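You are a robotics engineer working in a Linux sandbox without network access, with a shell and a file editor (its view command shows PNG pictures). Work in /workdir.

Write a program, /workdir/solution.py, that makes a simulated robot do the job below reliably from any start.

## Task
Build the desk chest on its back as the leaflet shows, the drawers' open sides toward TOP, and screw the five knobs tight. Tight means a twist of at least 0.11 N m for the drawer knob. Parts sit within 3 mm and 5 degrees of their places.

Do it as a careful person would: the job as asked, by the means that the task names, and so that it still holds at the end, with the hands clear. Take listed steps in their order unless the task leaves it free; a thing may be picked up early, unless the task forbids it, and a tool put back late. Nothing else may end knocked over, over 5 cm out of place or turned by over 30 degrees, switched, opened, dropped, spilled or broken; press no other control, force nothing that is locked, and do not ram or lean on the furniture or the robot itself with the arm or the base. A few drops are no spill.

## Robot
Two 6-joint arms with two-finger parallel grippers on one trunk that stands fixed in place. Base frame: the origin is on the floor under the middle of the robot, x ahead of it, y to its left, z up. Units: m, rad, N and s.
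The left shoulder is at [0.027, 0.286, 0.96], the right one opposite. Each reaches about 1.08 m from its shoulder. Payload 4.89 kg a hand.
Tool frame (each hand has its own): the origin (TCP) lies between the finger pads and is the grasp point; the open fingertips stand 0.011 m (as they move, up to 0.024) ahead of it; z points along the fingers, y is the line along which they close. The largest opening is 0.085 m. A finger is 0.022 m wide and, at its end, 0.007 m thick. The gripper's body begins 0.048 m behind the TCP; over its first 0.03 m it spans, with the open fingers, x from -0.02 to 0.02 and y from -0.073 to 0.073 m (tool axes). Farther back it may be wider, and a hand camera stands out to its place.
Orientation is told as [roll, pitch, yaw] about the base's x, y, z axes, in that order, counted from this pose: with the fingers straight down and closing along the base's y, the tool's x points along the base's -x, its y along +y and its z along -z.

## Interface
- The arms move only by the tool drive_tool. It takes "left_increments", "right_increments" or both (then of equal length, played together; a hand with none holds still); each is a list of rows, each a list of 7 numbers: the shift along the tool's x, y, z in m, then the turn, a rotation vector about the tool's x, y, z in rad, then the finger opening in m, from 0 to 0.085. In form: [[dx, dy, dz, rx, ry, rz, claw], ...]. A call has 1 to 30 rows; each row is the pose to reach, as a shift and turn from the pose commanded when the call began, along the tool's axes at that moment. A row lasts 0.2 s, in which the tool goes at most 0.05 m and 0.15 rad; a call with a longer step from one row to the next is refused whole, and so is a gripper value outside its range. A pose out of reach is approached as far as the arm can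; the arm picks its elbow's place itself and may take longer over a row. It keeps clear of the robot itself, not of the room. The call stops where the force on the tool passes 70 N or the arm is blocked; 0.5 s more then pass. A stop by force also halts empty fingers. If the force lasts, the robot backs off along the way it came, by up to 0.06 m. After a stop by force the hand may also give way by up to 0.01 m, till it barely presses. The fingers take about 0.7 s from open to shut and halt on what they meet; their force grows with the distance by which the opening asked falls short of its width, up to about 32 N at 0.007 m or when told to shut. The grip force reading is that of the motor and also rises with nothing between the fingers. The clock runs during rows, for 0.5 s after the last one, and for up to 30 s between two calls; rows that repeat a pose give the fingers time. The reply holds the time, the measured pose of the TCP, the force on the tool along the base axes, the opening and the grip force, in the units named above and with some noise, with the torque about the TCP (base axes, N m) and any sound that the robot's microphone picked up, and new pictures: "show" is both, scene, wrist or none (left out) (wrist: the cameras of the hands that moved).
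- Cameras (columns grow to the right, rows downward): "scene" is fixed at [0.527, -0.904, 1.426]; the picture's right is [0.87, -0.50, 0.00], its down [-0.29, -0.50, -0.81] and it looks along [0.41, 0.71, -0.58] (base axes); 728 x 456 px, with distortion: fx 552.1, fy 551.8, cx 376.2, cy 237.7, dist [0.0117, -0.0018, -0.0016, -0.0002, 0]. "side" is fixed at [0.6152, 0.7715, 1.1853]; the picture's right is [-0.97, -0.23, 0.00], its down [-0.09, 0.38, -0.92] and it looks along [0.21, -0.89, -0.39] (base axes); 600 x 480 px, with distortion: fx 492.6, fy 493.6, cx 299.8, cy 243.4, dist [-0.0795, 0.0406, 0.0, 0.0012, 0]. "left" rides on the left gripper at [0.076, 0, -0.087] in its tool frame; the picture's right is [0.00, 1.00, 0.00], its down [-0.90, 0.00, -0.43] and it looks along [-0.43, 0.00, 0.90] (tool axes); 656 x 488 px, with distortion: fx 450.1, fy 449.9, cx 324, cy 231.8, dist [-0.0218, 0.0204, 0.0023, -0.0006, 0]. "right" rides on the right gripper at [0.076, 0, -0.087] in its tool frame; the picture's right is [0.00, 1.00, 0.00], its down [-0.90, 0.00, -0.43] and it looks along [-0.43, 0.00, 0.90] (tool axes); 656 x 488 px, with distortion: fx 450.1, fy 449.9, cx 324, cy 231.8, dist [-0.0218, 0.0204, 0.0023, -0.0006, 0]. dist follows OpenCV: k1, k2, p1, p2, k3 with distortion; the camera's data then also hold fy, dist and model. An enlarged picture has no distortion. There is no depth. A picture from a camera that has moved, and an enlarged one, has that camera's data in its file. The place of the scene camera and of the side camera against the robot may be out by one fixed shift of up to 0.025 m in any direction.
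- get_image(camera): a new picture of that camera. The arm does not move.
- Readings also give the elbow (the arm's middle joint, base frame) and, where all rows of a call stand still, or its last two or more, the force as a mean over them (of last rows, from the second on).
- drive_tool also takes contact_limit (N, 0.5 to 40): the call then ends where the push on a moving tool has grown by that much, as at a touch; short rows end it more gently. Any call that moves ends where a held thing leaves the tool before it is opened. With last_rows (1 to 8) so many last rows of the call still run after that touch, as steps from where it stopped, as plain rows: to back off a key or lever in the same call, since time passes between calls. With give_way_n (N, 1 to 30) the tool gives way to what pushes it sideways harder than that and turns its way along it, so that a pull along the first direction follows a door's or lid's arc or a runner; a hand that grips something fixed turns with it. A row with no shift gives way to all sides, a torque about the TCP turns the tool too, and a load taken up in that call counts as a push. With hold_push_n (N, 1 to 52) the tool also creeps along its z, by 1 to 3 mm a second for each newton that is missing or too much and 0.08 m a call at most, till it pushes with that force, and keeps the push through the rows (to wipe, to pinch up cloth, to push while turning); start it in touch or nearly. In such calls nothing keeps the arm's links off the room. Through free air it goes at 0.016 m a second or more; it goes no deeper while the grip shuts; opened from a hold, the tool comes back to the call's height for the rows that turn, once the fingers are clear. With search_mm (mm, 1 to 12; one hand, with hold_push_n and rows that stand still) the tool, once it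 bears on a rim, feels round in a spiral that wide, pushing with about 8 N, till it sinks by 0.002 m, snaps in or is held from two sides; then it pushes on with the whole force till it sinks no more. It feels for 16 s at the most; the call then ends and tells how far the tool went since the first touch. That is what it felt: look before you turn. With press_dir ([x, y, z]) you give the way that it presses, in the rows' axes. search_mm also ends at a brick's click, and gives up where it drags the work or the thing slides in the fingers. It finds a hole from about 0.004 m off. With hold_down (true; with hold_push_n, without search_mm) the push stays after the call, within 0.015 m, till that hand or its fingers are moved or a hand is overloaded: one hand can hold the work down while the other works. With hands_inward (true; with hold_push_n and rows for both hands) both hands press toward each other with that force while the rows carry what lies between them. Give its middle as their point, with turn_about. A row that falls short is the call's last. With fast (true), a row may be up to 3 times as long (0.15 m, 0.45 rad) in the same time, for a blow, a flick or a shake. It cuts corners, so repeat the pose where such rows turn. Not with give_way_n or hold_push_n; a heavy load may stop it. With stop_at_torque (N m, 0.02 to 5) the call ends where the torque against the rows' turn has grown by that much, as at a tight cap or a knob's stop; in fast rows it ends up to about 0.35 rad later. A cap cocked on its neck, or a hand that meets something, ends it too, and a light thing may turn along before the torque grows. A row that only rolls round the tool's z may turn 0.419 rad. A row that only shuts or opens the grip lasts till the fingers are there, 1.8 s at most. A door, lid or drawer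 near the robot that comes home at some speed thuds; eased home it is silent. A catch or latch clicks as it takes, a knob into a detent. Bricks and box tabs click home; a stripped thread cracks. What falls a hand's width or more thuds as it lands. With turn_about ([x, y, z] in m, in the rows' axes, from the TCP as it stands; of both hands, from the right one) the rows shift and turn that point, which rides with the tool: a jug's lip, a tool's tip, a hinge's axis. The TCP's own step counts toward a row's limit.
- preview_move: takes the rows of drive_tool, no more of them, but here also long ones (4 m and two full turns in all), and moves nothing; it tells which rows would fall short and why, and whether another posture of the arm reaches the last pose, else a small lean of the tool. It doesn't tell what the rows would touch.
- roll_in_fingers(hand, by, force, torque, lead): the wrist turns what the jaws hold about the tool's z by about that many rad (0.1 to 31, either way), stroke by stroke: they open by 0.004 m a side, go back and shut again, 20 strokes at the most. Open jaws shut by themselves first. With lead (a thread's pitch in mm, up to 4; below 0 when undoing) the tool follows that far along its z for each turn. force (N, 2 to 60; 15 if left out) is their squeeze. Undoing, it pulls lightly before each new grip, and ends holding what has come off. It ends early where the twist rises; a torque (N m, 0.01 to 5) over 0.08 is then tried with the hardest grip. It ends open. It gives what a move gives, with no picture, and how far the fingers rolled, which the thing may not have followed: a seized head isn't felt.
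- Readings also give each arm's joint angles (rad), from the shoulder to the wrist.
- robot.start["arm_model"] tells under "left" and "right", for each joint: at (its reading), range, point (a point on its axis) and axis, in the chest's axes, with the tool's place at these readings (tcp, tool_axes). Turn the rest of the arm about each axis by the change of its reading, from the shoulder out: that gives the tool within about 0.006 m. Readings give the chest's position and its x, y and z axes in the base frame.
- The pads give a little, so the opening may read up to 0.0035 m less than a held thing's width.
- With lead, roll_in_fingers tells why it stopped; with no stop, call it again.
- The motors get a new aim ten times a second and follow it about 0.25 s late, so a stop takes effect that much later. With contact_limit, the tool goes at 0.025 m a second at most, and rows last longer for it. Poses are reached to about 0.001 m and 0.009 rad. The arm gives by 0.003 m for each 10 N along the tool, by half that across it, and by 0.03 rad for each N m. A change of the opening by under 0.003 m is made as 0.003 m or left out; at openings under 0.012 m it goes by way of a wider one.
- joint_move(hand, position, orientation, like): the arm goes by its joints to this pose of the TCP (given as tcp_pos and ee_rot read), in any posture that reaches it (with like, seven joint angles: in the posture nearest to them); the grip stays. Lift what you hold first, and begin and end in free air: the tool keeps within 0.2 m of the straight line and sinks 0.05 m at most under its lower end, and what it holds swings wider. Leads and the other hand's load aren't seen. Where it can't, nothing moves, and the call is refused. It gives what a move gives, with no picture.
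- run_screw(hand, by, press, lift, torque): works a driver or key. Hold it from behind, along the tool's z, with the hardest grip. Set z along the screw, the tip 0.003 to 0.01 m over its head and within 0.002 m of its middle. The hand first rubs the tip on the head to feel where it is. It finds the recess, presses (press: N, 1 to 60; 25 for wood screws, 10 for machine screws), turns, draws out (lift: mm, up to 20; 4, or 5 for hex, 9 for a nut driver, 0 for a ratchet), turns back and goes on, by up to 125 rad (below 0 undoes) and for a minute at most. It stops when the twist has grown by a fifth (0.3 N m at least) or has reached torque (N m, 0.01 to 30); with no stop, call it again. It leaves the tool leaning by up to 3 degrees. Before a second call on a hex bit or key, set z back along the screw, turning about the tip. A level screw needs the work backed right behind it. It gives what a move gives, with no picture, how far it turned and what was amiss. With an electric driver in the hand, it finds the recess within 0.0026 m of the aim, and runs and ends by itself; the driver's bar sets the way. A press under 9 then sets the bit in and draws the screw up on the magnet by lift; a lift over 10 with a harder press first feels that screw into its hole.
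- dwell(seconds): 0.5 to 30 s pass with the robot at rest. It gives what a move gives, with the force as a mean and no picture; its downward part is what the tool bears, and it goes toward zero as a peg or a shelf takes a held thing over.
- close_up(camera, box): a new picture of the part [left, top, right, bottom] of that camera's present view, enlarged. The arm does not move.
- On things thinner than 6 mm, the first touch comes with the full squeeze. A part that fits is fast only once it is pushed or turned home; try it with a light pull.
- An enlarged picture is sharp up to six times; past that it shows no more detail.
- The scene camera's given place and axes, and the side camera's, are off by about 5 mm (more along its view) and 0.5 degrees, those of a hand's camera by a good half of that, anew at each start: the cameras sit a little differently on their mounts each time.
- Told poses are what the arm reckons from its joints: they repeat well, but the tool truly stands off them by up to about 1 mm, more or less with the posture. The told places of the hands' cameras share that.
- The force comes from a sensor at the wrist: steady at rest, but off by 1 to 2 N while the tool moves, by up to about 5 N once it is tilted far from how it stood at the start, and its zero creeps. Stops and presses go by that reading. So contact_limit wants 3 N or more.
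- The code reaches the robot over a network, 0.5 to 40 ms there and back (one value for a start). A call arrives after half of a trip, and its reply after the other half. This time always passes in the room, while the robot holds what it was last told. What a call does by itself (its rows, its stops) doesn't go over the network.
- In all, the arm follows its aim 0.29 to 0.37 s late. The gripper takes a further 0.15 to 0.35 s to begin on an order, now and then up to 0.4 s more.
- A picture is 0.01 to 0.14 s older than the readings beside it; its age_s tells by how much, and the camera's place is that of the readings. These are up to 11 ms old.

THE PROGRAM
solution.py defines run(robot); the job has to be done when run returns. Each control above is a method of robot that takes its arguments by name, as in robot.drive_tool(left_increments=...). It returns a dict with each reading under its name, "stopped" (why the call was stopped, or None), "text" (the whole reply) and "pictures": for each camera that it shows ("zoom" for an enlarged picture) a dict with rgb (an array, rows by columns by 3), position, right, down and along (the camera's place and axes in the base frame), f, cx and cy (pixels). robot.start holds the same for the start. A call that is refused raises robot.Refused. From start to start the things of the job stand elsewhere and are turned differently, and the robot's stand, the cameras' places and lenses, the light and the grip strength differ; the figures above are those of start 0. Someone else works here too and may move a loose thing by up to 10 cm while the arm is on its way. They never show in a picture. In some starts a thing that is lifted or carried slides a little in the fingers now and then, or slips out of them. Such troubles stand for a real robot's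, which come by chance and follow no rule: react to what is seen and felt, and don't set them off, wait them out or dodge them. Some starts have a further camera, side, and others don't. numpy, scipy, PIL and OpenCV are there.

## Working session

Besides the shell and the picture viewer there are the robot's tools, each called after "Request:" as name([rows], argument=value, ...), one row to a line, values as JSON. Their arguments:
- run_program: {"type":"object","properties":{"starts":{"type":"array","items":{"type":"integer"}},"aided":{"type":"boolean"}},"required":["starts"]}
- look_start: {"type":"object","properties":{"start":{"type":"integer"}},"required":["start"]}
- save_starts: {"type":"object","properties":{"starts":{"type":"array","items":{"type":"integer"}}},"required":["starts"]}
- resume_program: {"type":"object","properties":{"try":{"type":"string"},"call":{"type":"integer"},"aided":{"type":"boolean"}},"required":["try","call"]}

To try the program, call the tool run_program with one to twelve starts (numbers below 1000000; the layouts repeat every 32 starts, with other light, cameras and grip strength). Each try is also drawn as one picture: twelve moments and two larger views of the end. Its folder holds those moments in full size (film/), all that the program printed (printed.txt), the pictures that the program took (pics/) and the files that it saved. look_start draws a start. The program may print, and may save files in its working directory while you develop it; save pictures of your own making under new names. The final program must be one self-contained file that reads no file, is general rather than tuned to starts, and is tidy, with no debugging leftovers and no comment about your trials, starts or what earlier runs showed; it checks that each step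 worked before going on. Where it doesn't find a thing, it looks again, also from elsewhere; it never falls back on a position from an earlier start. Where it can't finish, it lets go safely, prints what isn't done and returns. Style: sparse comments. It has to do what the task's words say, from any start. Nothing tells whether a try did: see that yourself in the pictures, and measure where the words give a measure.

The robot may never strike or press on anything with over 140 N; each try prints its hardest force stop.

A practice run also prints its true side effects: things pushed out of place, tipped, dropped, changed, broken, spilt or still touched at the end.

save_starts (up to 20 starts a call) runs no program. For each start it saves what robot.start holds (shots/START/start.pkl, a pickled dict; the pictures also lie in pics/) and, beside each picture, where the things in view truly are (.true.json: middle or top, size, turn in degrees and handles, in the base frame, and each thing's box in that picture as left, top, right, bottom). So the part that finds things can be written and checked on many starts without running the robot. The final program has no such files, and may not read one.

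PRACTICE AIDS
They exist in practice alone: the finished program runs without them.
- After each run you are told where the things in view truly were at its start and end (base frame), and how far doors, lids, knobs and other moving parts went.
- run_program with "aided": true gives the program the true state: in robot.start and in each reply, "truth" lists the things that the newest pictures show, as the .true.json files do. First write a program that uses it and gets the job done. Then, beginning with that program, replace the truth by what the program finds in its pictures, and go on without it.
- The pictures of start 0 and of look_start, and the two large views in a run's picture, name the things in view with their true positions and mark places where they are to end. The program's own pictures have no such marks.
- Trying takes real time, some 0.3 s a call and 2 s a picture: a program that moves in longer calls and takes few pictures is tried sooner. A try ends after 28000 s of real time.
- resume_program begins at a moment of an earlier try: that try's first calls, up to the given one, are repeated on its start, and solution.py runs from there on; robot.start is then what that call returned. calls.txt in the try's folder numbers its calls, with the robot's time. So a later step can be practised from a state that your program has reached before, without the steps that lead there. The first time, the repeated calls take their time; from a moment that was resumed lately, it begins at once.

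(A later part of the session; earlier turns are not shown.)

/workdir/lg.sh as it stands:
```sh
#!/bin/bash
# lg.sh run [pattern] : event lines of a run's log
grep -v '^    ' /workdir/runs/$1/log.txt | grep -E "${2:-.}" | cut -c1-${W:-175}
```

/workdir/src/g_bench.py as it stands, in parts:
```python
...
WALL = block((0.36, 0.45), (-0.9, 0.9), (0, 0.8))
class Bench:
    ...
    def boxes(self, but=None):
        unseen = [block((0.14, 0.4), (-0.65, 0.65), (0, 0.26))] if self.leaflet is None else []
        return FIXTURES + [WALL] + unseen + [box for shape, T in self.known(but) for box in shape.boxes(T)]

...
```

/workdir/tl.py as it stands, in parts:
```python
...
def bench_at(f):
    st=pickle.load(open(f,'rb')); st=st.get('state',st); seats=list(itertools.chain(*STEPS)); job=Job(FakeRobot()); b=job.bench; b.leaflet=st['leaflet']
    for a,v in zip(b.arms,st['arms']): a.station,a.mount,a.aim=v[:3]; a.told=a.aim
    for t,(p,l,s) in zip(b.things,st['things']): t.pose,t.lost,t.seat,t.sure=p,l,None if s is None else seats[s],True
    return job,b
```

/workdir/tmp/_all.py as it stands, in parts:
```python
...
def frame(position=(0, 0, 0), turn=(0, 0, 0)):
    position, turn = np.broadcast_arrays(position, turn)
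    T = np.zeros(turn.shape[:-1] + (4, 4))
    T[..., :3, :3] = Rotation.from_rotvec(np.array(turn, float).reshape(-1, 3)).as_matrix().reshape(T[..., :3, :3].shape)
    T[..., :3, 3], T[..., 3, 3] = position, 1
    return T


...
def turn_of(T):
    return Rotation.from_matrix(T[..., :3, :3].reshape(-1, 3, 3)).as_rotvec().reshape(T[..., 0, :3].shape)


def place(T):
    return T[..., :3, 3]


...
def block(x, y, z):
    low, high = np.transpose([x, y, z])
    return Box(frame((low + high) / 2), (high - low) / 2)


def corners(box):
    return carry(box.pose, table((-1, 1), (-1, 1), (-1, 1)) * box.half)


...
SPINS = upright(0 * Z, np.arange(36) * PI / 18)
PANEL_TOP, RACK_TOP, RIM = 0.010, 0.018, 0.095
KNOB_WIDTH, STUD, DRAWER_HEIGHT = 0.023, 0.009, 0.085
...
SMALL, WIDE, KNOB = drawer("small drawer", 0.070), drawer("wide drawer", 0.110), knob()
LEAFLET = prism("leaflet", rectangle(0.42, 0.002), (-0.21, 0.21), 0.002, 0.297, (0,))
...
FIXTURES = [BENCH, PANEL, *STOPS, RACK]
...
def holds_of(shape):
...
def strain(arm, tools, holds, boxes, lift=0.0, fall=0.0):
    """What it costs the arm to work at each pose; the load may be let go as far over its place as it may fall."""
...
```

```bash
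cd /workdir && cat src/b_shapes.py src/h_moves.py
```

```text
# ---------------------------------------------------------------- the shapes of the things

HALF_TURNS = frame(turn=PI * np.array([0 * X, X, Y, Z]))
SPINS = upright(0 * Z, np.arange(36) * PI / 18)
PANEL_TOP, RACK_TOP, RIM = 0.010, 0.018, 0.095
KNOB_WIDTH, STUD, DRAWER_HEIGHT = 0.023, 0.009, 0.085


def edge_points(a, b, one, other, spacing=0.004):
    """Points along an edge, each with the edge's direction and the normals of its two faces."""
    a, b = np.array(a, float), np.array(b, float)
    count = max(1, round(norm(b - a) / spacing))
    return [(a + (b - a) * (k + 0.5) / count, unit(b - a), one, other) for k in range(count)]


def prism_edges(outline, bottom, top, spacing=0.004):
    """The edges of an upright prism on an anticlockwise outline, without the hollow upright ones."""
    points = vectors(*np.transpose(outline), 0)
    outward = unit(np.cross(np.roll(points, -1, 0) - points, Z))
    edges = []
    for a, b, before, out in zip(points, np.roll(points, -1, 0), np.roll(outward, 1, 0), outward):
        edges += edge_points(a + top * Z, b + top * Z, out, Z, spacing)
        edges += edge_points(a + bottom * Z, b + bottom * Z, out, -Z, spacing)
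        if np.cross(before, out)[2] > 0.5:
            edges += edge_points(a + bottom * Z, a + top * Z, before, out, spacing)
    return edges


def rectangle(length, width):
    return np.array([(-1, -1), (1, -1), (1, 1), (-1, 1)]) * (length / 2, width / 2)


def notches(places, y, mouth, bottom, depth):
    """Corners of notches in a face at y, in anticlockwise order."""
    way = -np.sign(y)
    return [(x + way * dx / 2, y + way * dy) for x in sorted(places, reverse=y > 0)
            for dx, dy in ((-mouth, 0), (-bottom, depth), (bottom, depth), (mouth, 0))]


def tongue(x, thickness, root):
    """Corners of a board's end at x with its dovetail, in anticlockwise order."""
    way = np.sign(x)
    half = [(0, thickness), (0, root), (0.006, root + 0.002)]
    return ([(x + way * dx, -way * dy / 2) for dx, dy in half] + [(x + way * dx, way * dy / 2) for dx, dy in half[::-1]])


def face_points(box, faces=(X, -X, Y, -Y, Z, -Z)):
    """Points on faces of a box, in the form of points on edges."""
    grids = [[[way] if way else np.linspace(-1, 1, 3 + 2 * int(half / 0.03) + 2)[1:-1] for way, half in zip(face, box.half)]
             for face in faces]
    return np.array([(point, face, face, face) for face, grid in zip(faces, grids)
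                     for point in carry(box.pose, table(*grid) * box.half)])


def pale(red, yellow):
    """Like the next two, it takes hues as measured against those of the back panel."""
    return (red > -0.13) & (red < 0.11 + 0.6 * yellow) & (red > 0.4 * yellow - 0.13)


def brown(red, yellow):
    return (red > -0.1) & (red > 0.02 + 0.55 * yellow)


def brass(red, yellow):
    return (yellow > 0.28) & (red < 0.5 * yellow - 0.08)


class Shape:
    """A kind of thing, in a frame at its middle with z up as it stands in the chest."""

    def __init__(self, name, body, edges, turns=(0,), solids=None, guide=0.085, skin=None):
        self.name, self.body, self.guide = name, body, guide
        self.skin = skin or {pale: face_points(body)}
        self.edges, self.turns, self.solids = np.array(edges), HALF_TURNS[list(turns)], solids or [body]
        self.variants = HALF_TURNS[{1: [0, 1, 2, 3], 2: [0, 3], 4: [0]}[len(turns)]]
        self.height = 2 * body.half[2]
        self.core = carry(body.pose, table(*(np.linspace(-1, 1, 2 + int(half / 0.012)) * max(half - 0.004, 0.001)
                                             for half in body.half)))

    def boxes(self, T):
        return [Box(T @ box.pose, box.half) for box in self.solids]


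def prism(name, outline, length, width, height, turns, guide=0.085, tint=pale):
    body = block(length, (-width / 2, width / 2), (-height / 2, height / 2))
    return Shape(name, body, prism_edges(outline, -height / 2, height / 2), turns, None, guide, {tint: face_points(body)})


def board(name, front, back):
    outline = (notches(back, -0.006, 0.011, 0.011, 0.003) + tongue(0.1165, 0.012, 0.008)
               + notches(front, 0.006, 0.011, 0.011, 0.003) + tongue(-0.1165, 0.012, 0.008))
    return prism(name, outline, (-0.1165, 0.1165), 0.012, 0.085, (0, 2))


def drawer(name, length):
    """The front is up and the open side toward -y."""
    x, y, z, front, wall = length / 2, 0.025, DRAWER_HEIGHT / 2, DRAWER_HEIGHT / 2 - 0.010, 0.005
    edges = prism_edges(rectangle(length, 2 * y), -z, z)
    ring = vectors(*rectangle(length, 2 * y).T, front)
    for a, b, out in zip(ring, np.roll(ring, -1, 0), (-Y, X, Y, -X)):
        edges += edge_points(a, b, out, out)
    mouth = [(wall - x, -y, front), (wall - x, -y, wall - z), (x - wall, -y, wall - z), (x - wall, -y, front)]
    for a, b in zip(mouth, mouth[1:]):
        edges += edge_points(a, b, -Y, -Y)
    solids = [block((-x, x), (-y, y), (front, z)), block((-x, x), (y - wall, y), (-z, z)),
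              block((-x, x), (-y, y), (-z, wall - z)), block((-x, wall - x), (-y, y), (-z, z)),
              block((x - wall, x), (-y, y), (-z, z)), block((-0.003, 0.003), (-0.003, 0.003), (z, z + STUD))]
    skin = {brown: face_points(solids[0]), pale: face_points(block((-x, x), (-y, y), (-z, front)), (X, -X, Y, -Y, -Z))}
    return Shape(name, block((-x, x), (-y, y), (-z, z)), edges, solids=solids, skin=skin)


def knob():
    profile = np.array([(3, -11.5), (8.5, -11.5), (8.5, -8), (6, -3), (11.5, -0.5), (11.5, 7.7), (7.9, 11.8), (0, 11.8)]) / 1000
    normals = unit(np.diff(profile, axis=0)[:, ::-1] * (1, -1))
    edges = []
    for k, angle in itertools.product((0, 1, 2, 4, 5, 6), np.arange(0, 2 * PI, PI / 12)):
        spin = np.array([(math.cos(angle), math.sin(angle), 0), Z])
        edges.append((profile[k] @ spin, np.cross(Z, spin[0]), normals[max(k - 1, 0)] @ spin, normals[k] @ spin))
    solids = [block((-0.0105, 0.0105), (-0.0105, 0.0105), (-0.0005, 0.010)),
              block((-0.006, 0.006), (-0.006, 0.006), (-0.0115, 0))]
    return Shape("knob", block(*[(-0.0115, 0.0115)] * 3), edges, solids=solids, guide=STUD,
                 skin={brass: np.array([(point, Z, Z, -Z) for point in table(*[(-0.006, 0, 0.006)] * 2, (-0.007, 0.004))])})


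SLOTS = (-0.069, -0.006, 0.057)
SIDE = prism("side", [(-0.0825, -0.007), *tongue(0.0765, 0.014, 0.007), *notches(SLOTS, 0.007, 0.009, 0.011, 0.0065),
                      (-0.0825, 0.007)], (-0.0825, 0.0765), 0.014, 0.090, (0,), guide=0.005)
FLOOR, TOP, SHELF = board("floor", [0], []), board("top", [], [-0.0405, 0.0405]), board("shelf", [-0.0405, 0.0405], [0])
DIVIDER = prism("divider", rectangle(0.056, 0.010), (-0.028, 0.028), 0.010, 0.085, (0, 1, 2, 3))
FOOT = prism("foot", [*rectangle(0.0194, 0.0274), (-0.0097, 0.004), (-0.0035, 0.005), (-0.0035, -0.005), (-0.0097, -0.004)],
             (-0.010, 0.010), 0.028, 0.085, (0, 1), tint=brown)
SMALL, WIDE, KNOB = drawer("small drawer", 0.070), drawer("wide drawer", 0.110), knob()
LEAFLET = prism("leaflet", rectangle(0.42, 0.002), (-0.21, 0.21), 0.002, 0.297, (0,))
BOARDS, DRAWERS = (FLOOR, TOP, SHELF), (SMALL, WIDE)

BENCH = block((-0.25, 0.45), (-0.65, 0.65), (-0.05, 0))
PANEL = block((-0.0907, 0.0963), (-0.14, 0.14), (0, PANEL_TOP))
STOPS = [block((-0.111, 0.117), (-0.048, 0.048), (0, PANEL_TOP)), block((-0.043, 0.033), (-0.16, 0.16), (0, PANEL_TOP))]
RACK = block((-0.203, 0.14), (0.187, 0.453), (0, RACK_TOP))
FIXTURES = [BENCH, PANEL, *STOPS, RACK]


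# ---------------------------------------------------------------- taking and putting

NUDGES = np.array([(0, 0), (1.5, 0), (-1.5, 0), (0, 1.5), (0, -1.5), (1.5, 1.5), (-1.5, -1.5), (1.5, -1.5), (-1.5, 1.5),
                   (3, 0), (-3, 0), (0, 3), (0, -3)]) / 1000


def in_pads(T):
    """The part of a small move that is left once the pads have centred and squared what is between them."""
    return frame(place(T) * (1, 0, 1), turn_of(T) * Y)


def close_on(arm, thing, grip, T):
    """Goes in with open fingers and grips."""
    start, opening = arm.goal, arm.claw
    arm.move(backed(T))
    touched = arm.move(T, step=0.005, contact_limit=10)
    miss = inv(T) @ arm.pose
    if not touched or miss[2, 3] > -0.003:
        if touched:
            arm.move(shifted(arm.goal, z=0.001))
            miss = inv(T) @ arm.pose
        arm.grip(0)
        if -0.004 < arm.gap - grip.width < 0.003:
            arm.load, arm.hold, arm.width = thing, grip.hold @ in_pads(miss), grip.width
            return
        arm.grip(opening)
    arm.move(start, step=0.01)
    raise Trouble(f"the fingers did not get hold of a {thing.shape.name}")


def opening_at(arm, T, width, boxes):
    return min(OPEN, width + next((slack for slack in (0.02, 0.015) if arm.room(T, width, boxes, slack) > 0.003), SLACK))


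def take(bench, thing, grip, lift=True):
    arm, shape = bench.clear_for(grip.arm), thing.shape
    opening = opening_at(arm, grip.tool, grip.width, bench.boxes(thing))
    arm.travel(approach(grip, bench.boxes()), bench.boxes(), claw=opening, stay=2)
    scene = Scene([arm.look()], bench.known(thing))
    freedom = (0.0003, 0.0003, 0, 0, 0, 0 if shape is KNOB else 0.005)
    seen = scene.refine(shape, grip.pose, freedom, level_axes(grip.pose), (8, 6, 4, 3, 2))
    if scene.tally(shape.edges, seen)[1] > 0.04 and scene.score(shape, seen) < 0.25:
        thing.lost = True
        raise Trouble(f"a {shape.name} is no longer where it was")
    close_on(arm, thing, grip, seen @ inv(grip.pose) @ grip.tool)
    if lift and arm.move(shifted(arm.goal, z=LIFT), step=0.005, contact_limit=35):
        arm.move(shifted(arm.goal, z=-0.002))
        let_go(bench, arm)
        raise Trouble(f"a {shape.name} is stuck")


def regard(bench, arm):
    """Sees with both cameras how the load sits in the fingers. Tells whether it is where it was thought to be."""
    views = [arm.look(), bench.parked.watch(place(arm.pose @ inv(arm.hold)))]
    views[1].hide(arm.pose, arm.gap)
    shape, scene, hand = arm.load.shape, Scene(views, bench.known(arm.load)), views[0].tool
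    x, z, turn = table(np.arange(-6, 7) * 0.002, np.arange(-2, 12) * 0.002, np.arange(-18, 19) * 0.02).T
    poses = hand @ frame(vectors(x, 0, z), vectors(0, turn, 0)) @ inv(arm.hold)
    fits = [scene.refine(shape, T, (0.002, 0.0005, 0.002, 0.003, 0.03, 0.003), arm.hold)
            for T in [hand @ inv(arm.hold), *scene.best(shape.edges[::3], poses, 3)]]
    scores = [scene.match(shape.edges, T) - 0.05 * (k > 0) for k, T in enumerate(fits)]
    moved = in_pads(inv(fits[np.argmax(scores)] @ arm.hold) @ hand)
    slip = max(norm(place(moved)), norm(turn_of(moved)) * norm(shape.body.half))
    if max(scores) > 0.25:
        trust = 1 if slip > 0.002 else 0.5
        arm.hold = arm.hold @ frame(trust * place(moved), trust * turn_of(moved))
    return max(scores) > 0.25 and slip < 0.002


def let_go(bench, arm):
    thing, arm.load = arm.load, None
    thing.pose = arm.pose @ inv(arm.hold)
    arm.grip(opening_at(arm, arm.pose, arm.width, bench.boxes(thing)))
    arm.move(backed(arm.goal), step=0.012)


def bring(bench, arm, T):
    """Carries the load to a little over T."""
    arm.travel(shifted(T, z=0.025) @ arm.hold, bench.boxes(arm.load), stay=2)
    regard(bench, arm)


def set_down(bench, arm, T):
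    bring(bench, arm, T)
    arm.move(shifted(T, z=0.008) @ arm.hold, step=0.01)
    arm.move(shifted(T, z=-0.008) @ arm.hold, step=0.003, contact_limit=4)
    let_go(bench, arm)


def unload(bench, arm):
    """Sets the load down on the best free spot, however it is held."""
    holds, options = holds_at(arm.hold[None], arm.width, place(arm.hold)[None], 0), []
    for rest in rests_of(arm.load.shape)[0]:
        poses, costs = bench.free_spots(arm.load, rest)
        costs = costs + strain(arm, poses[:, None] @ holds.pose, holds, bench.boxes(arm.load))[:, 0]
        options += [(costs.min(), poses[costs.argmin()])] if len(costs) else []
    if not options:
        raise Trouble(f"there is no free spot for a {arm.load.shape.name}")
    set_down(bench, arm, min(options, key=lambda option: option[0])[1])


def spiral(T, size):
    shares = np.arange(1, 21) / 20
    return list(shifted(T, size * shares * np.cos(5 * PI * shares), size * shares * np.sin(5 * PI * shares)))


def enter(arm, T, guide, lever):
    """Lowers the load into the mouth of its guides, rubbing it about where it bears on them. Tells whether it went in."""
    arm.settle(shifted(T, z=guide + 0.004), lever)
    arm.rest(6)
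    weight, moment = arm.force[2], arm.wrist_moment

    def bears():
        tipping = lever > 0.075 and abs((arm.wrist_moment - moment) @ T[:3, 1]) > 0.09
        return tipping or arm.force[2] - weight > np.clip(0.15 / lever, 1.5, 5)

    for depth in np.unique(np.minimum(np.arange(1, 5) * 0.002, 0.7 * guide)):
        low = shifted(T, z=guide - depth)
        arm.move(low, step=0.002, stay=4)
        for size in (0.0015, 0.0028):
            if bears():
                arm.drive(spiral(low, size) + [low] * 6)
        if bears():
            return False
    return True


def slide(arm, T, press):
    """Pushes the load down its guides, yielding to them sideways."""
    for limit in (8, 12):
        drift = place(arm.pose) - place(arm.goal)
        T = shifted(T, *drift[:2] * (abs(drift[:2]) > 0.0007))
        arm.move(shifted(T, z=-press), step=0.005, contact_limit=limit)
        left = arm.pose[2, 3] - T[2, 3]
        arm.move(shifted(T, z=left + 0.001))
        if left < 0.0025:
            break


def put_in(bench, arm, seat):
    """Slides the load into its seat. Where the fingers have no room, it glides the last bit by itself."""
    thing, guide = arm.load, seat.shape.guide
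    bring(bench, arm, shifted(seat.pose, z=guide))
    for x, y in NUDGES:
        T = shifted(seat.pose, x, y) @ arm.hold
        entered = enter(arm, T, guide, norm(seat.shape.body.half[:2]))
        if regard(bench, arm) and entered:
            early, = headroom(*arm.balls(T[None], arm.width, SLACK), bench.boxes(thing), 0.003, 0.001, guide / 2)
            slide(arm, shifted(T, z=early), 0 if early else 0.005)
            return let_go(bench, arm)
        arm.move(shifted(T, z=guide + 0.012), step=0.004)
    raise Trouble(f"the {seat.name} does not go in")


def press_home(bench, thing):
    """Presses with a fingertip on the higher end of a thing that may stand proud in its guides."""
    ends = carry(thing.pose @ thing.shape.body.pose, table((-0.7, 0.7), 0, (-1, 1)) * thing.shape.body.half)
    x, y, z = ends[ends[:, 2].argmax()]
    arm = bench.nearer((x, y, z))
    yaw, pitch = table(arm.heading((x, y)) + np.array([0, 0.5, -0.5]), (0, -0.2, -0.4, -0.6)).T
    tools = shifted(backed(tool((x, y, RIM), yaw, pitch), fingertip(0)), z=-0.011 * np.sin(pitch))
    T = tools[np.argmax(np.minimum(arm.spare(shifted(tools, z=z - RIM + 0.03)), arm.spare(tools)).clip(max=0.02) + 0.001 * pitch)]
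    arm.travel(shifted(T, z=z - RIM + 0.025), bench.boxes(), claw=0)
    arm.move(shifted(T, z=-0.004), step=0.005, contact_limit=15)
    arm.move(shifted(arm.goal, z=0.04))
```

```bash
cd /workdir && W=190 ./lg.sh 054_start56 | grep -n "ADVANCE call 838" ; W=190 ./lg.sh 054_start56 | awk '/ADVANCE call 766/{f=1} f' | head -40; cat > tmp/p1.py <<'E'
from tl import *
job,b=bench_at('runs/054_start56/state_51.pkl')
print('leaflet',place(b.leaflet),turn_of(b.leaflet))
print(corners(LEAFLET.boxes(b.leaflet)[0]))
for t in b.things[10:]: print(t.shape.name,place(t.pose),turn_of(t.pose),t.lost)
print(b.left.station, b.right.base)
E
PYTHONPATH=.:$PYTHONPATH python3 tmp/p1.py
```

```text
172:ADVANCE call 838 open 1
ADVANCE call 766 open 2
 check 216_study_l knob ok s0.62 vis0.35 d[-1.3  0.1 -3. ][   0    0 -525] truth[-108   46   96] y-143.0 t0
PLAN knob T[ 0.1344 -0.1064  0.0103][ 0.   -0.    2.35]  NONE
 LANE 21 T[ 0.138  -0.1064  0.0103][ 0.   -0.    2.35] T[-0.002  -0.2364  0.0103][ 0.   -0.    2.35] 1s
 check 219_study_r knob ok s0.70 vis0.60 d[-0.4 -0.1 -1.5][    0     0 -2108] truth[125 307  95] y-143.0 t0
PLAN knob T[-0.0989 -0.3677  0.0115][ 0.   -0.    1.66]  0.62 r w23 tip[ 0  0 -8] tilt0.00 -> knob 4
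 stud 2 [-0.1 -0.1]
 last look d[ 0. -0.  0.][0 0 0]
 regard 224 True s0.52/0.52 d[-0.7  0.  -0.1][0 7 0] TAKEN truth[ 76 -52 -27] y-143.0 t0
 screw True 132s -1.991 3.109
 check 227_home_r knob seated s0.61 vis0.60 d[ 0.1 -0.6  0.3][-8  3  0] truth[ 63 -60   0] y-143.0 t0
ADVANCE call 838 open 1
 check 229_study_r knob ok s0.68 vis0.51 d[ 0.7 -0.4  1.7][  0   0 890] truth[-108   45   95] y-143.0 t0
PLAN knob T[ 0.1342 -0.1056  0.012 ][-0.   -0.   -3.05]  NONE
 LANE 24 T[ 0.138  -0.1056  0.012 ][-0.   -0.   -3.05] T[-0.002  -0.2156  0.012 ][-0.   -0.   -3.11] 1s
SURVEY lost: []
ADVANCE call 858 open 1
 check 236_study_r knob ok s0.64 vis0.40 d[-1.1 -0.4 -0.9][67  0 17] truth[-120   51   97] y-143.0 t0
PLAN knob T[ 0.1458 -0.1111  0.0099][ 1.14 -0.95  1.46]  NONE
 LANE 23 T[ 0.148  -0.1111  0.0099][ 1.14 -0.95  1.46] T[-0.002  -0.2211  0.0099][ 1.14 -0.95  1.46] 1s
TROUBLE there is no way to get at the knob 5
 check 243_rev_r knob ok s0.66 vis0.36 d[1.1 1.  0.8][18  0  4] truth[-119   51   96] y-143.0 t0
ADVANCE call 877 open 1
 check 245_study_r knob ok s0.70 vis0.40 d[-0.3 -0.5 -0.3][-22   0  -5] truth[-119   51   96] y-143.0 t0
PLAN knob T[ 0.1453 -0.1115  0.0108][ 1.14 -0.96  1.46]  NONE
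 LANE 23 T[ 0.148  -0.1115  0.0108][ 1.14 -0.96  1.46] T[-0.002  -0.2215  0.0108][ 1.14 -0.96  1.46] 1s
TROUBLE there is no way to get at the knob 5
 check 252_rev_r knob ok s0.67 vis0.37 d[ 0.2 -0.   0.1][-47   0 -12] truth[-119   51   96] y-143.0 t0
ADVANCE call 896 open 1
 check 254_study_r knob ok s0.63 vis0.39 d[-0.4  0.4 -0.4][83  0 20] truth[-119   51   96] y-143.0 t0
PLAN knob T[ 0.1449 -0.1113  0.0105][ 1.16 -0.94  1.48]  NONE
 LANE 23 T[ 0.148  -0.1113  0.0105][ 1.16 -0.94  1.48] T[-0.002  -0.2213  0.0105][ 1.16 -0.94  1.48] 1s
TROUBLE there is no way to get at the knob 5
 check 261_rev_r knob ok s0.66 vis0.37 d[-0.1 -0.8  0.1][-69   0 -17] truth[-119   51   96] y-143.0 t0
ADVANCE call 915 open 1
 check 263_study_r knob ok s0.64 vis0.39 d[-0.   0.3  0.4][47  0 11] truth[-119   51   96] y-143.0 t0
PLAN knob T[ 0.1454 -0.1117  0.0105][ 1.15 -0.95  1.47]  NONE
 LANE 23 T[ 0.148  -0.1117  0.0105][ 1.15 -0.95  1.47] T[-0.002  -0.2217  0.0105][ 1.15 -0.95  1.47] 0s
TROUBLE there is no way to get at the knob 5
 check 270_rev_r knob ok s0.66 vis0.37 d[-0.2 -0.7 -0.4][-48   0 -12] truth[-120   51   96] y-143.0 t0
leaflet [0.2963 0.09   0.1332] [0.4275 0.4021 1.4717]
[[ 0.2091 -0.1151  0.0048]
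 [ 0.3599 -0.1242  0.2605]
 [ 0.2074 -0.115   0.0058]
 [ 0.3582 -0.1241  0.2615]
 [ 0.2344  0.3042  0.0049]
 [ 0.3852  0.295   0.2606]
 [ 0.2326  0.3043  0.0059]
 [ 0.3834  0.2951  0.2616]]
wide drawer [ 0.0833 -0.236   0.0419] [-0.0034 -0.0006 -1.5821] False
wide drawer [ 0.0031 -0.3678  0.0423] [ 0.0008 -0.0102  2.9421] False
small drawer [ 0.2325 -0.2598  0.0428] [-0.0095 -0.0082  1.9403] False
small drawer [ 0.0654 -0.5085  0.0431] [ 0.0007  0.001  -2.0238] False
small drawer [-0.0733 -0.2457  0.0433] [ 0.0016 -0.0005 -1.602 ] False
knob [-0.174   0.0799  0.0132] [-0.     -0.     -0.2304] False
knob [-0.1683 -0.3294  0.0181] [ 0.     -0.      1.8431] False
knob [ 0.1353 -0.1056  0.0111] [-0.     -0.     -1.6273] False
knob [-0.1294 -0.112   0.0131] [ 0.     -0.      1.5473] False
knob [-0.0992 -0.368   0.013 ] [-0.     -0.     -2.5111] False
[[ 1.     -0.0007 -0.0003  0.85  ]
 [ 0.0007  1.      0.0017  0.0496]
 [ 0.0003 -0.0017  1.      0.7402]
 [ 0.      0.      0.      1.    ]] [-0.7894 -0.4707  0.2191]
```

```bash
cd /workdir && ls runs/054_start56/*.png | grep -v "_[lr].png" | head; ls runs/054_start56/film | head -20
```

```text
runs/054_start56/film.png
00_0s.png
01_47s.png
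02_111s.png
03_180s.png
04_292s.png
05_456s.png
06_701s.png
07_869s.png
08_1074s.png
09_1326s.png
10_1722s.png
11_2022s.png
```

```bash
cd /workdir && cat > tmp/p2.py <<'E'
from tl import *
job,b=bench_at('runs/054_start56/state_51.pkl')
CHEST = block((-0.0825, 0.0965), (-0.1375, 0.1375), (0, RIM + STUD))
def take_cost(shape,pose,boxes):
    poses = pose @ (SPINS if shape is KNOB else shape.turns)
    holds = holds_of(shape)
    return min((strain(arm, poses[:, None] @ holds.pose, holds, boxes, 0.04) + holds.cost).min() for arm in b.arms)
base=FIXTURES+[WALL]+LEAFLET.boxes(b.leaflet)
for t in b.things[10:]:
    t0=time.time()
    print(t.shape.name,place(t.pose),[round(take_cost(t.shape,t.pose,bx),2) for bx in (base,base+[CHEST],b.boxes(t))],round(time.time()-t0,1))
for Ox,Oy in ((0.849,0.05),(0.849,-0.1),(0.899,0.0),(0.899,-0.1)):
    for a in b.arms: a.station=frame((Ox,Oy,0.74))
    print('O',Ox,Oy)
    for x in (0.09,0.12,0.15,0.18):
        print(x,' '.join('%5.1f/%-5.1f'%tuple(take_cost(KNOB,frame((x,y,0.0115)),bx) for bx in (base,base+[CHEST])) for y in np.arange(-0.28,0.17,0.06)),flush=True)
E
PYTHONPATH=.:$PYTHONPATH python3 tmp/p2.py
```

```text
wide drawer [ 0.0833 -0.236   0.0419] [np.float64(0.66), np.float64(0.66), np.float64(0.66)] 0.8
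wide drawer [ 0.0031 -0.3678  0.0423] [np.float64(0.36), np.float64(0.36), np.float64(0.36)] 0.1
small drawer [ 0.2325 -0.2598  0.0428] [np.float64(1.05), np.float64(1.05), np.float64(1.06)] 1.1
small drawer [ 0.0654 -0.5085  0.0431] [np.float64(0.29), np.float64(0.29), np.float64(0.29)] 0.1
small drawer [-0.0733 -0.2457  0.0433] [np.float64(0.24), np.float64(0.24), np.float64(0.24)] 0.2
knob [-0.174   0.0799  0.0132] [np.float64(0.23), np.float64(0.23), np.float64(0.23)] 0.9
knob [-0.1683 -0.3294  0.0181] [np.float64(0.13), np.float64(0.13), np.float64(0.13)] 0.7
knob [ 0.1353 -0.1056  0.0111] [np.float64(0.97), np.float64(inf), np.float64(0.97)] 0.4
knob [-0.1294 -0.112   0.0131] [np.float64(0.24), np.float64(0.29), np.float64(0.24)] 1.0
knob [-0.0992 -0.368   0.013 ] [np.float64(0.24), np.float64(0.24), np.float64(0.24)] 0.7
O 0.849 0.05
0.09   0.5/0.5     0.5/0.5     0.8/0.8     inf/inf     inf/inf     inf/inf     inf/inf     0.9/inf  
0.12   0.6/0.6     0.6/0.6     0.7/0.9     0.9/inf     1.0/inf     inf/inf     0.7/inf     0.6/inf  
0.15   0.7/0.7     0.8/0.8     0.9/1.0     1.0/inf     1.2/inf     1.0/inf     0.9/inf     0.7/1.1  
0.18   0.9/0.9     1.0/1.0     1.1/1.1     1.3/inf     1.6/inf     1.2/inf     1.1/1.3     0.9/0.9  
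O 0.849 -0.1
0.09   0.4/0.4     0.5/0.5     0.6/0.6     inf/inf     inf/inf     inf/inf     inf/inf     1.1/inf  
0.12   0.5/0.5     0.5/0.5     0.5/0.7     0.6/inf     0.9/inf     inf/inf     0.9/inf     0.9/inf  
0.15   0.6/0.6     0.6/0.6     0.7/0.7     0.7/inf     0.8/inf     1.0/inf     1.2/inf     1.1/1.5  
0.18   0.7/0.7     0.8/0.8     0.9/0.9     0.9/1.0     1.0/inf     1.2/inf     1.5/inf     1.4/1.5  
O 0.899 0.0
0.09   0.6/0.6     0.7/0.7     1.0/1.0     inf/inf     inf/inf     inf/inf     inf/inf     1.7/inf  
0.12   0.7/0.7     0.8/0.8     0.9/1.2     1.1/inf     2.5/inf     inf/inf     1.2/inf     1.0/inf  
0.15   1.0/1.0     1.0/1.0     1.2/1.3     1.3/inf     1.6/inf     1.9/inf     1.4/inf     1.2/1.9  
0.18   1.2/1.2     1.3/1.3     1.5/1.7     1.9/inf     inf/inf     inf/inf     2.1/inf     1.6/inf  
O 0.899 -0.1
0.09   0.6/0.6     0.6/0.6     0.9/1.0     inf/inf     inf/inf     inf/inf     inf/inf     1.5/inf  
0.12   0.7/0.7     0.7/0.7     0.8/1.0     0.9/inf     1.5/inf     inf/inf     1.5/inf     1.4/inf  
0.15   0.9/0.9     0.9/0.9     1.0/1.2     1.1/inf     1.2/inf     1.4/inf     1.9/inf     1.6/inf  
0.18   1.1/1.1     1.2/1.2     1.2/1.2     1.4/inf     1.6/inf     2.1/inf     inf/inf     inf/inf  
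```

```bash
cd /workdir && for r in runs/05[014]_*; do n=$(basename $r); W=200 ./lg.sh $n | awk -v n=$n '/^PLAN knob.*-> knob/{match($0,/tilt[0-9.]+/); t=substr($0,RSTART,RLENGTH); match($0,/ [0-9]+\.[0-9]+ [lr] w/); c=substr($0,RSTART,RLENGTH)} /^ screw/{s=$0; getline; print t,c,s,($0~/seated/?"ok":"BAD"),n}'; done | sort > tmp/screws.txt; awk '{k=substr($1,5,3); n[k]++; s[k]+=$7; if($10!="ok"||$6!="True") b[k]++} END{for(k in n) print k,n[k],s[k]/n[k],b[k]+0}' tmp/screws.txt | sort; tail -22 tmp/screws.txt; grep -v "True.*ok" tmp/screws.txt
```

```text
0.0 83 130.337 0
0.1 13 143.846 0
0.2 19 152.474 0
0.3 6 161 0
0.4 2 466 0
0.8 1 256 1
tilt0.20  1.09 l w  screw True 154s -1.664 0.736 ok 050_start99
tilt0.20  1.10 l w  screw True 149s -1.665 0.735 ok 054_start16
tilt0.20  1.10 l w  screw True 150s -1.666 0.734 ok 051_start141
tilt0.20  1.10 l w  screw True 153s -1.665 0.735 ok 050_start103
tilt0.20  1.10 l w  screw True 158s -1.663 0.737 ok 051_start131
tilt0.20  1.10 r w  screw True 154s -0.733 1.667 ok 050_start105
tilt0.20  1.10 r w  screw True 154s -0.735 1.665 ok 051_start137
tilt0.20  1.11 l w  screw True 223s -1.666 0.734 ok 051_start135
tilt0.20  1.11 r w  screw True 157s -0.734 1.666 ok 054_start56
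tilt0.20  1.13 r w  screw True 151s -0.735 1.665 ok 054_start24
tilt0.20  1.22 r w  screw True 158s -0.538 1.562 ok 050_start101
tilt0.20  1.22 r w  screw True 158s -0.707 1.393 ok 050_start101
tilt0.20  1.24 r w  screw True 162s -0.561 1.539 ok 050_start108
tilt0.30  1.00 r w  screw True 131s -2.149 2.951 ok 050_start104
tilt0.30  1.18 r w  screw True 162s -1.034 1.966 ok 050_start100
tilt0.30  1.23 r w  screw True 160s -1.058 1.642 ok 051_start132
tilt0.30  1.41 r w  screw True 169s -0.483 1.317 ok 050_start100
tilt0.30  1.42 r w  screw True 179s -0.484 1.316 ok 051_start132
tilt0.30  1.44 r w  screw True 165s -0.484 1.316 ok 050_start96
tilt0.40  1.34 r w  screw True 357s -1.641 2.109 ok 050_start110
tilt0.40  1.65 l w  screw True 575s -1.339 0.461 ok 050_start101
tilt0.80  2.51 r w  screw True 256s -0.778 2.222 BAD 054_start17
tilt0.80  2.51 r w  screw True 256s -0.778 2.222 BAD 054_start17
```

```bash
cd /workdir && for n in 050_start110 050_start101 054_start17; do W=170 ./lg.sh $n | grep -B6 -A8 -E "screw True (357|575|256)s"; echo; done; head -3 runs/050_start101/calls.txt
```

```text
ADVANCE call 760 open 4
 check 202_study_r knob ok s0.67 vis0.58 d[ 1.9  0.6 -3.1][    0     0 -2729] truth[-147  165   95] y-4.0 t0
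PLAN knob T[ 0.1733 -0.1031  0.0112][-0.   -0.   -2.79]  1.34 r w23 tip[ 3  0 -4] tilt0.40 -> knob 2
 stud 2 [-0.1 -0.6]
 last look d[-0.  0.  0.][0 0 0]
 regard 207 True s0.58/0.58 d[-0.2  0.1 -0.3][0 4 0]  truth[ 16 127 -28] y-4.0 t0
 screw True 357s -1.641 2.109
 check 210_home_r knob seated s0.62 vis0.60 d[ 0.5 -0.5  0.5][-1  8  0] truth[  0 123   0] y-4.0 t0
ADVANCE call 1012 open 3
 check 212_study_r knob ok s0.67 vis0.60 d[-0.2 -0.3 -0.1][   0    0 -546] truth[188 187  95] y-4.0 t0
PLAN knob T[-0.1605 -0.1262  0.0115][-0.   -0.   -0.78]  0.61 r w23 tip[ 0  0 -8] tilt0.00 -> knob 3
 stud 2 [ 0.3 -0.6]
 last look d[-0.1 -0.1 -0. ][0 0 0]
 regard 217 True s0.54/0.54 d[-0.   0.   0.2][ 0 -3  0]  truth[ 77 -11 -29] y-4.0 t0
 screw True 129s -2.059 3.041

ADVANCE call 542 open 5
 check 169_study_r knob ok s0.62 vis0.60 d[ 0.1 -0.3  0.8][   0    0 -769] truth[ -39 -401   -1] y76.0 t0
PLAN knob T[-0.1467 -0.0956  0.0113][ 0.   -0.    0.53]  1.65 l w23 tip[ 3  0 -4] tilt0.40 -> knob 1
 stud 2 [ 0.6 -0.1]
 last look d[-0. -0.  0.][0 0 0]
 regard 174 True s0.52/0.52 d[ 2.5 -0.  -1.6][  0 -76   0]  truth[-198 -564 -124] y76.0 t0
 screw True 575s -1.339 0.461
 check 177_home_l knob seated s0.61 vis0.55 d[ 0.2 -0.7  0.4][ 1 -2  0] truth[-212 -557  -96] y76.0 t0
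ADVANCE call 968 open 4
 check 179_study_r knob ok s0.63 vis0.60 d[ 0.2 -0.1 -0.1][   0    0 1221] truth[ -79 -279   -1] y76.0 t0
PLAN knob T[-0.1071 -0.2183  0.011 ][ 0.   -0.    1.06]  1.22 r w23 tip[ 2  0 -5] tilt0.20 -> knob 2
 stud 2 [ 0.1 -0.1]
 last look d[-0.1 -0.   0. ][0 0 0]
 regard 184 True s0.56/0.56 d[-0.   0.1 -0.2][0 3 0]  truth[-197 -431 -124] y76.0 t0
 screw True 158s -0.707 1.393

ADVANCE call 868 open 1
 check 239_study_r knob ok s0.71 vis0.55 d[ 0.1  2.  -2.9][    0     0 -1975] truth[-289  204   95] y44.0 t0
PLAN knob T[ 0.2511 -0.2048  0.0115][ 0.   -0.    2.82]  2.51 r w23 tip[ 4  0 -1] tilt0.80 -> knob 5
 stud 2 [-1.  -0.8]
 last look d[-0.  0.  0.][0 0 0]
 regard 244 False s0.37/0.44 d[-2.2 -0.   1.4][ 0 -4  0] TAKEN truth[ 17  89 -27] y44.0 t0
 screw True 256s -0.778 2.222
 check 247_home_r knob ok s0.65 vis0.59 d[-1.1 -1.1  4.3][-3  2  0] truth[ 0 81 -4] y45.0 t0
TROUBLE the knob 5 is not home
 search 254_rev_r knob [-0.038 -0.082  0.03 ] [0.47, 0.35] T[-0.038  -0.0819  0.1189][-0.   -0.   -0.53] truth[  0  81 -12] y45.0 t0 2s
 search 258_close_r knob [-0.038 -0.082  0.119] [0.61] T[-0.0381 -0.0819  0.1106][-0.   -0.   -3.06] truth[ 0 81 -4] y45.0 t0 0s
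 check 254_rev_r knob ok s0.62 vis0.59 d[-0.1 -0.1 -0.2][    0     0 -1900] truth[ 0 81 -4] y45.0 t0
ADVANCE call 1098 open 1
 check 260_study_r knob ok s0.62 vis0.61 d[-0.3  0.1  0.2][   0    0 2573] truth[ 0 81 -4] y45.0 t0
PLAN knob T[-0.0382 -0.0821  0.1106][-0.   -0.   -2.39]  0.49 r w23 tip[ 0  0 -8] tilt0.00 -> knob 5

1 3.3 s drive_tool
2 6.6 s drive_tool
3 6.6 s get_image
```

```bash
cd /workdir && cat tmp/tw.py | head -30; grep -n -A12 "def _screw\|tighten" src/dev.py | head -50; cat rs.sh; grep -c twist runs/050_start110/printed.txt; grep -A14 -E "^PLAN knob.*tilt0.40" runs/050_start110/printed.txt | cut -c1-200
```

```text
import re,glob,sys,numpy as np
for f in sorted(glob.glob(f'runs/{sys.argv[1]}_start*/log.txt')):
    rows=[]
    for l in open(f):
        m=re.match(r'\s+\d+ [lr] t(\d+) (\d+) .* M \[([^\]]*)\]',l)
        if m: rows.append((int(m[2]),float(m[3].split()[2])))
        elif l.startswith(' screw'): rows.append((-1,0))
    out=[];i=0
    while i<len(rows)-8:
        if [r[0] for r in rows[i:i+7]]==[3]*5+[1,3]:
            free=np.mean([r[1] for r in rows[i:i+5]]); j=i+6; t=[]
            while rows[j][0]==3: t.append(rows[j][1]-free); j+=1
            if rows[j][0]==-1: out.append('T%d:%.2f'%(len(t),np.mean(t[-2:])))
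            else: out.append('(%.2f/%.2f/%.2f)'%tuple(max(np.sum(t[max(0,k-c):k])/c for k in range(1,len(t)+1)) for c in (2,5,10)))
            i=j
        else: i+=1
    print(f[13:-8],*out)
#!/bin/bash
# rs.sh run:call ... : appends saved states to solution.py for resume_program
cd /workdir; python3 - "$@" <<'Q'
import sys,base64,re
for a in sys.argv[1:]:
    run,call=a.split(':')
    t=[float(re.search(r' t(\d+) ',l).group(1)) for l in open(f'runs/{run}/log.txt') if l.startswith(f'    {call} ')][0]
    open('solution.py','a').write('\nRESUME[%r] = %r\n'%(t,base64.b64encode(open(f'runs/{run}/state_{call}.pkl','rb').read())))
Q
0
```

```bash
cd /workdir && python3 tmp/tw.py 050 | cut -c1-420; python3 tmp/tw.py 054 | cut -c1-420; python3 tmp/tw.py 051 | cut -c1-300
```

```text
t100 T5:0.23 T5:0.17 T6:0.20 T5:0.23 T3:0.25
t101 (0.04/0.03/0.02) (0.04/0.03/0.03) (0.06/0.03/0.03) (0.08/0.08/0.07) (0.06/0.04/0.04) (0.07/0.06/0.05) (0.05/0.03/0.02) (0.04/0.04/0.03) (0.06/0.04/0.03) (0.03/0.02/0.01) (0.04/0.02/0.01) (0.07/0.05/0.05) (0.05/0.03/0.02) (0.04/0.03/0.03) (0.04/0.02/0.02) (0.06/0.05/0.05) T7:0.22 T5:0.20 T5:0.21 T5:0.18 T5:0.16
t102 T5:0.19 T4:0.23 T5:0.22 T6:0.24 T6:0.21
t103 T5:0.29 T4:0.24 T4:0.32 T3:0.26 T5:0.22
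t104 T5:0.22 T7:0.18 T5:0.21 T3:0.21 T5:0.20
t105 T5:0.23 T4:0.22 T7:0.19 T5:0.21 T3:0.21
t108 T5:0.21 T5:0.24 T3:0.21 T3:0.22 T5:0.20
t110 T5:0.26 (0.08/0.07/0.05) (0.09/0.08/0.07) (0.09/0.09/0.08) (0.08/0.07/0.06) (0.07/0.06/0.05) (0.09/0.08/0.06) (0.09/0.06/0.05) (0.08/0.07/0.06) (0.06/0.05/0.03) T5:0.17 T4:0.20 T5:0.21 T5:0.21
t96 T6:0.19 T4:0.20 T4:0.21 T5:0.20 T5:0.25
t97 T6:0.19 T5:0.21 T10:0.18 T8:0.19 T2:0.22
t98 T5:0.20 T5:0.20 T4:0.23 T5:0.17 T6:0.22
t99 T5:0.19 T4:0.26 T5:0.24 T5:0.17 T3:0.30
t16 T5:0.18 T5:0.19 T5:0.24 T3:0.21 T4:0.25
t17 T7:0.19 T5:0.20 T8:0.20 T10:0.19 (0.11/0.10/0.09) (0.11/0.10/0.08) (0.11/0.09/0.06) (0.07/0.05/0.04) (0.09/0.07/0.06) (0.10/0.08/0.06) (0.08/0.07/0.04) T6:0.17 T11:0.17
t24 T4:0.21 T5:0.19 T4:0.25 T5:0.23 T4:0.21
t27 T4:0.21 T7:0.17 T5:0.19 T9:0.19 T5:0.23
t56 T4:0.21 T5:0.19 T3:0.27 T5:0.24
t128
t129 T7:0.19 T9:0.20 T10:0.18 T3:0.21 T7:0.19
t131 T8:0.19 T3:0.21 T10:0.20 T6:0.22 T10:0.19
t132 T8:0.21 T5:0.21 T5:0.20 T5:0.20 T4:0.23
t133
t134 T5:0.15 T6:0.20 T4:0.22 T6:0.18 T7:0.20
t135 (0.06/0.05/0.04) (0.04/0.04/0.03) (0.05/0.05/0.04) T4:0.31 T4:0.23 T4:0.28 T4:0.20
t137 T5:0.21 T5:0.18 T5:0.19 T5:0.21 T5:0.23
t139 T5:0.20 T5:0.19 T5:0.21 T5:0.19 T5:0.19
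t141 T5:0.26 T4:0.24 T5:0.21 T5:0.20 T5:0.20
```

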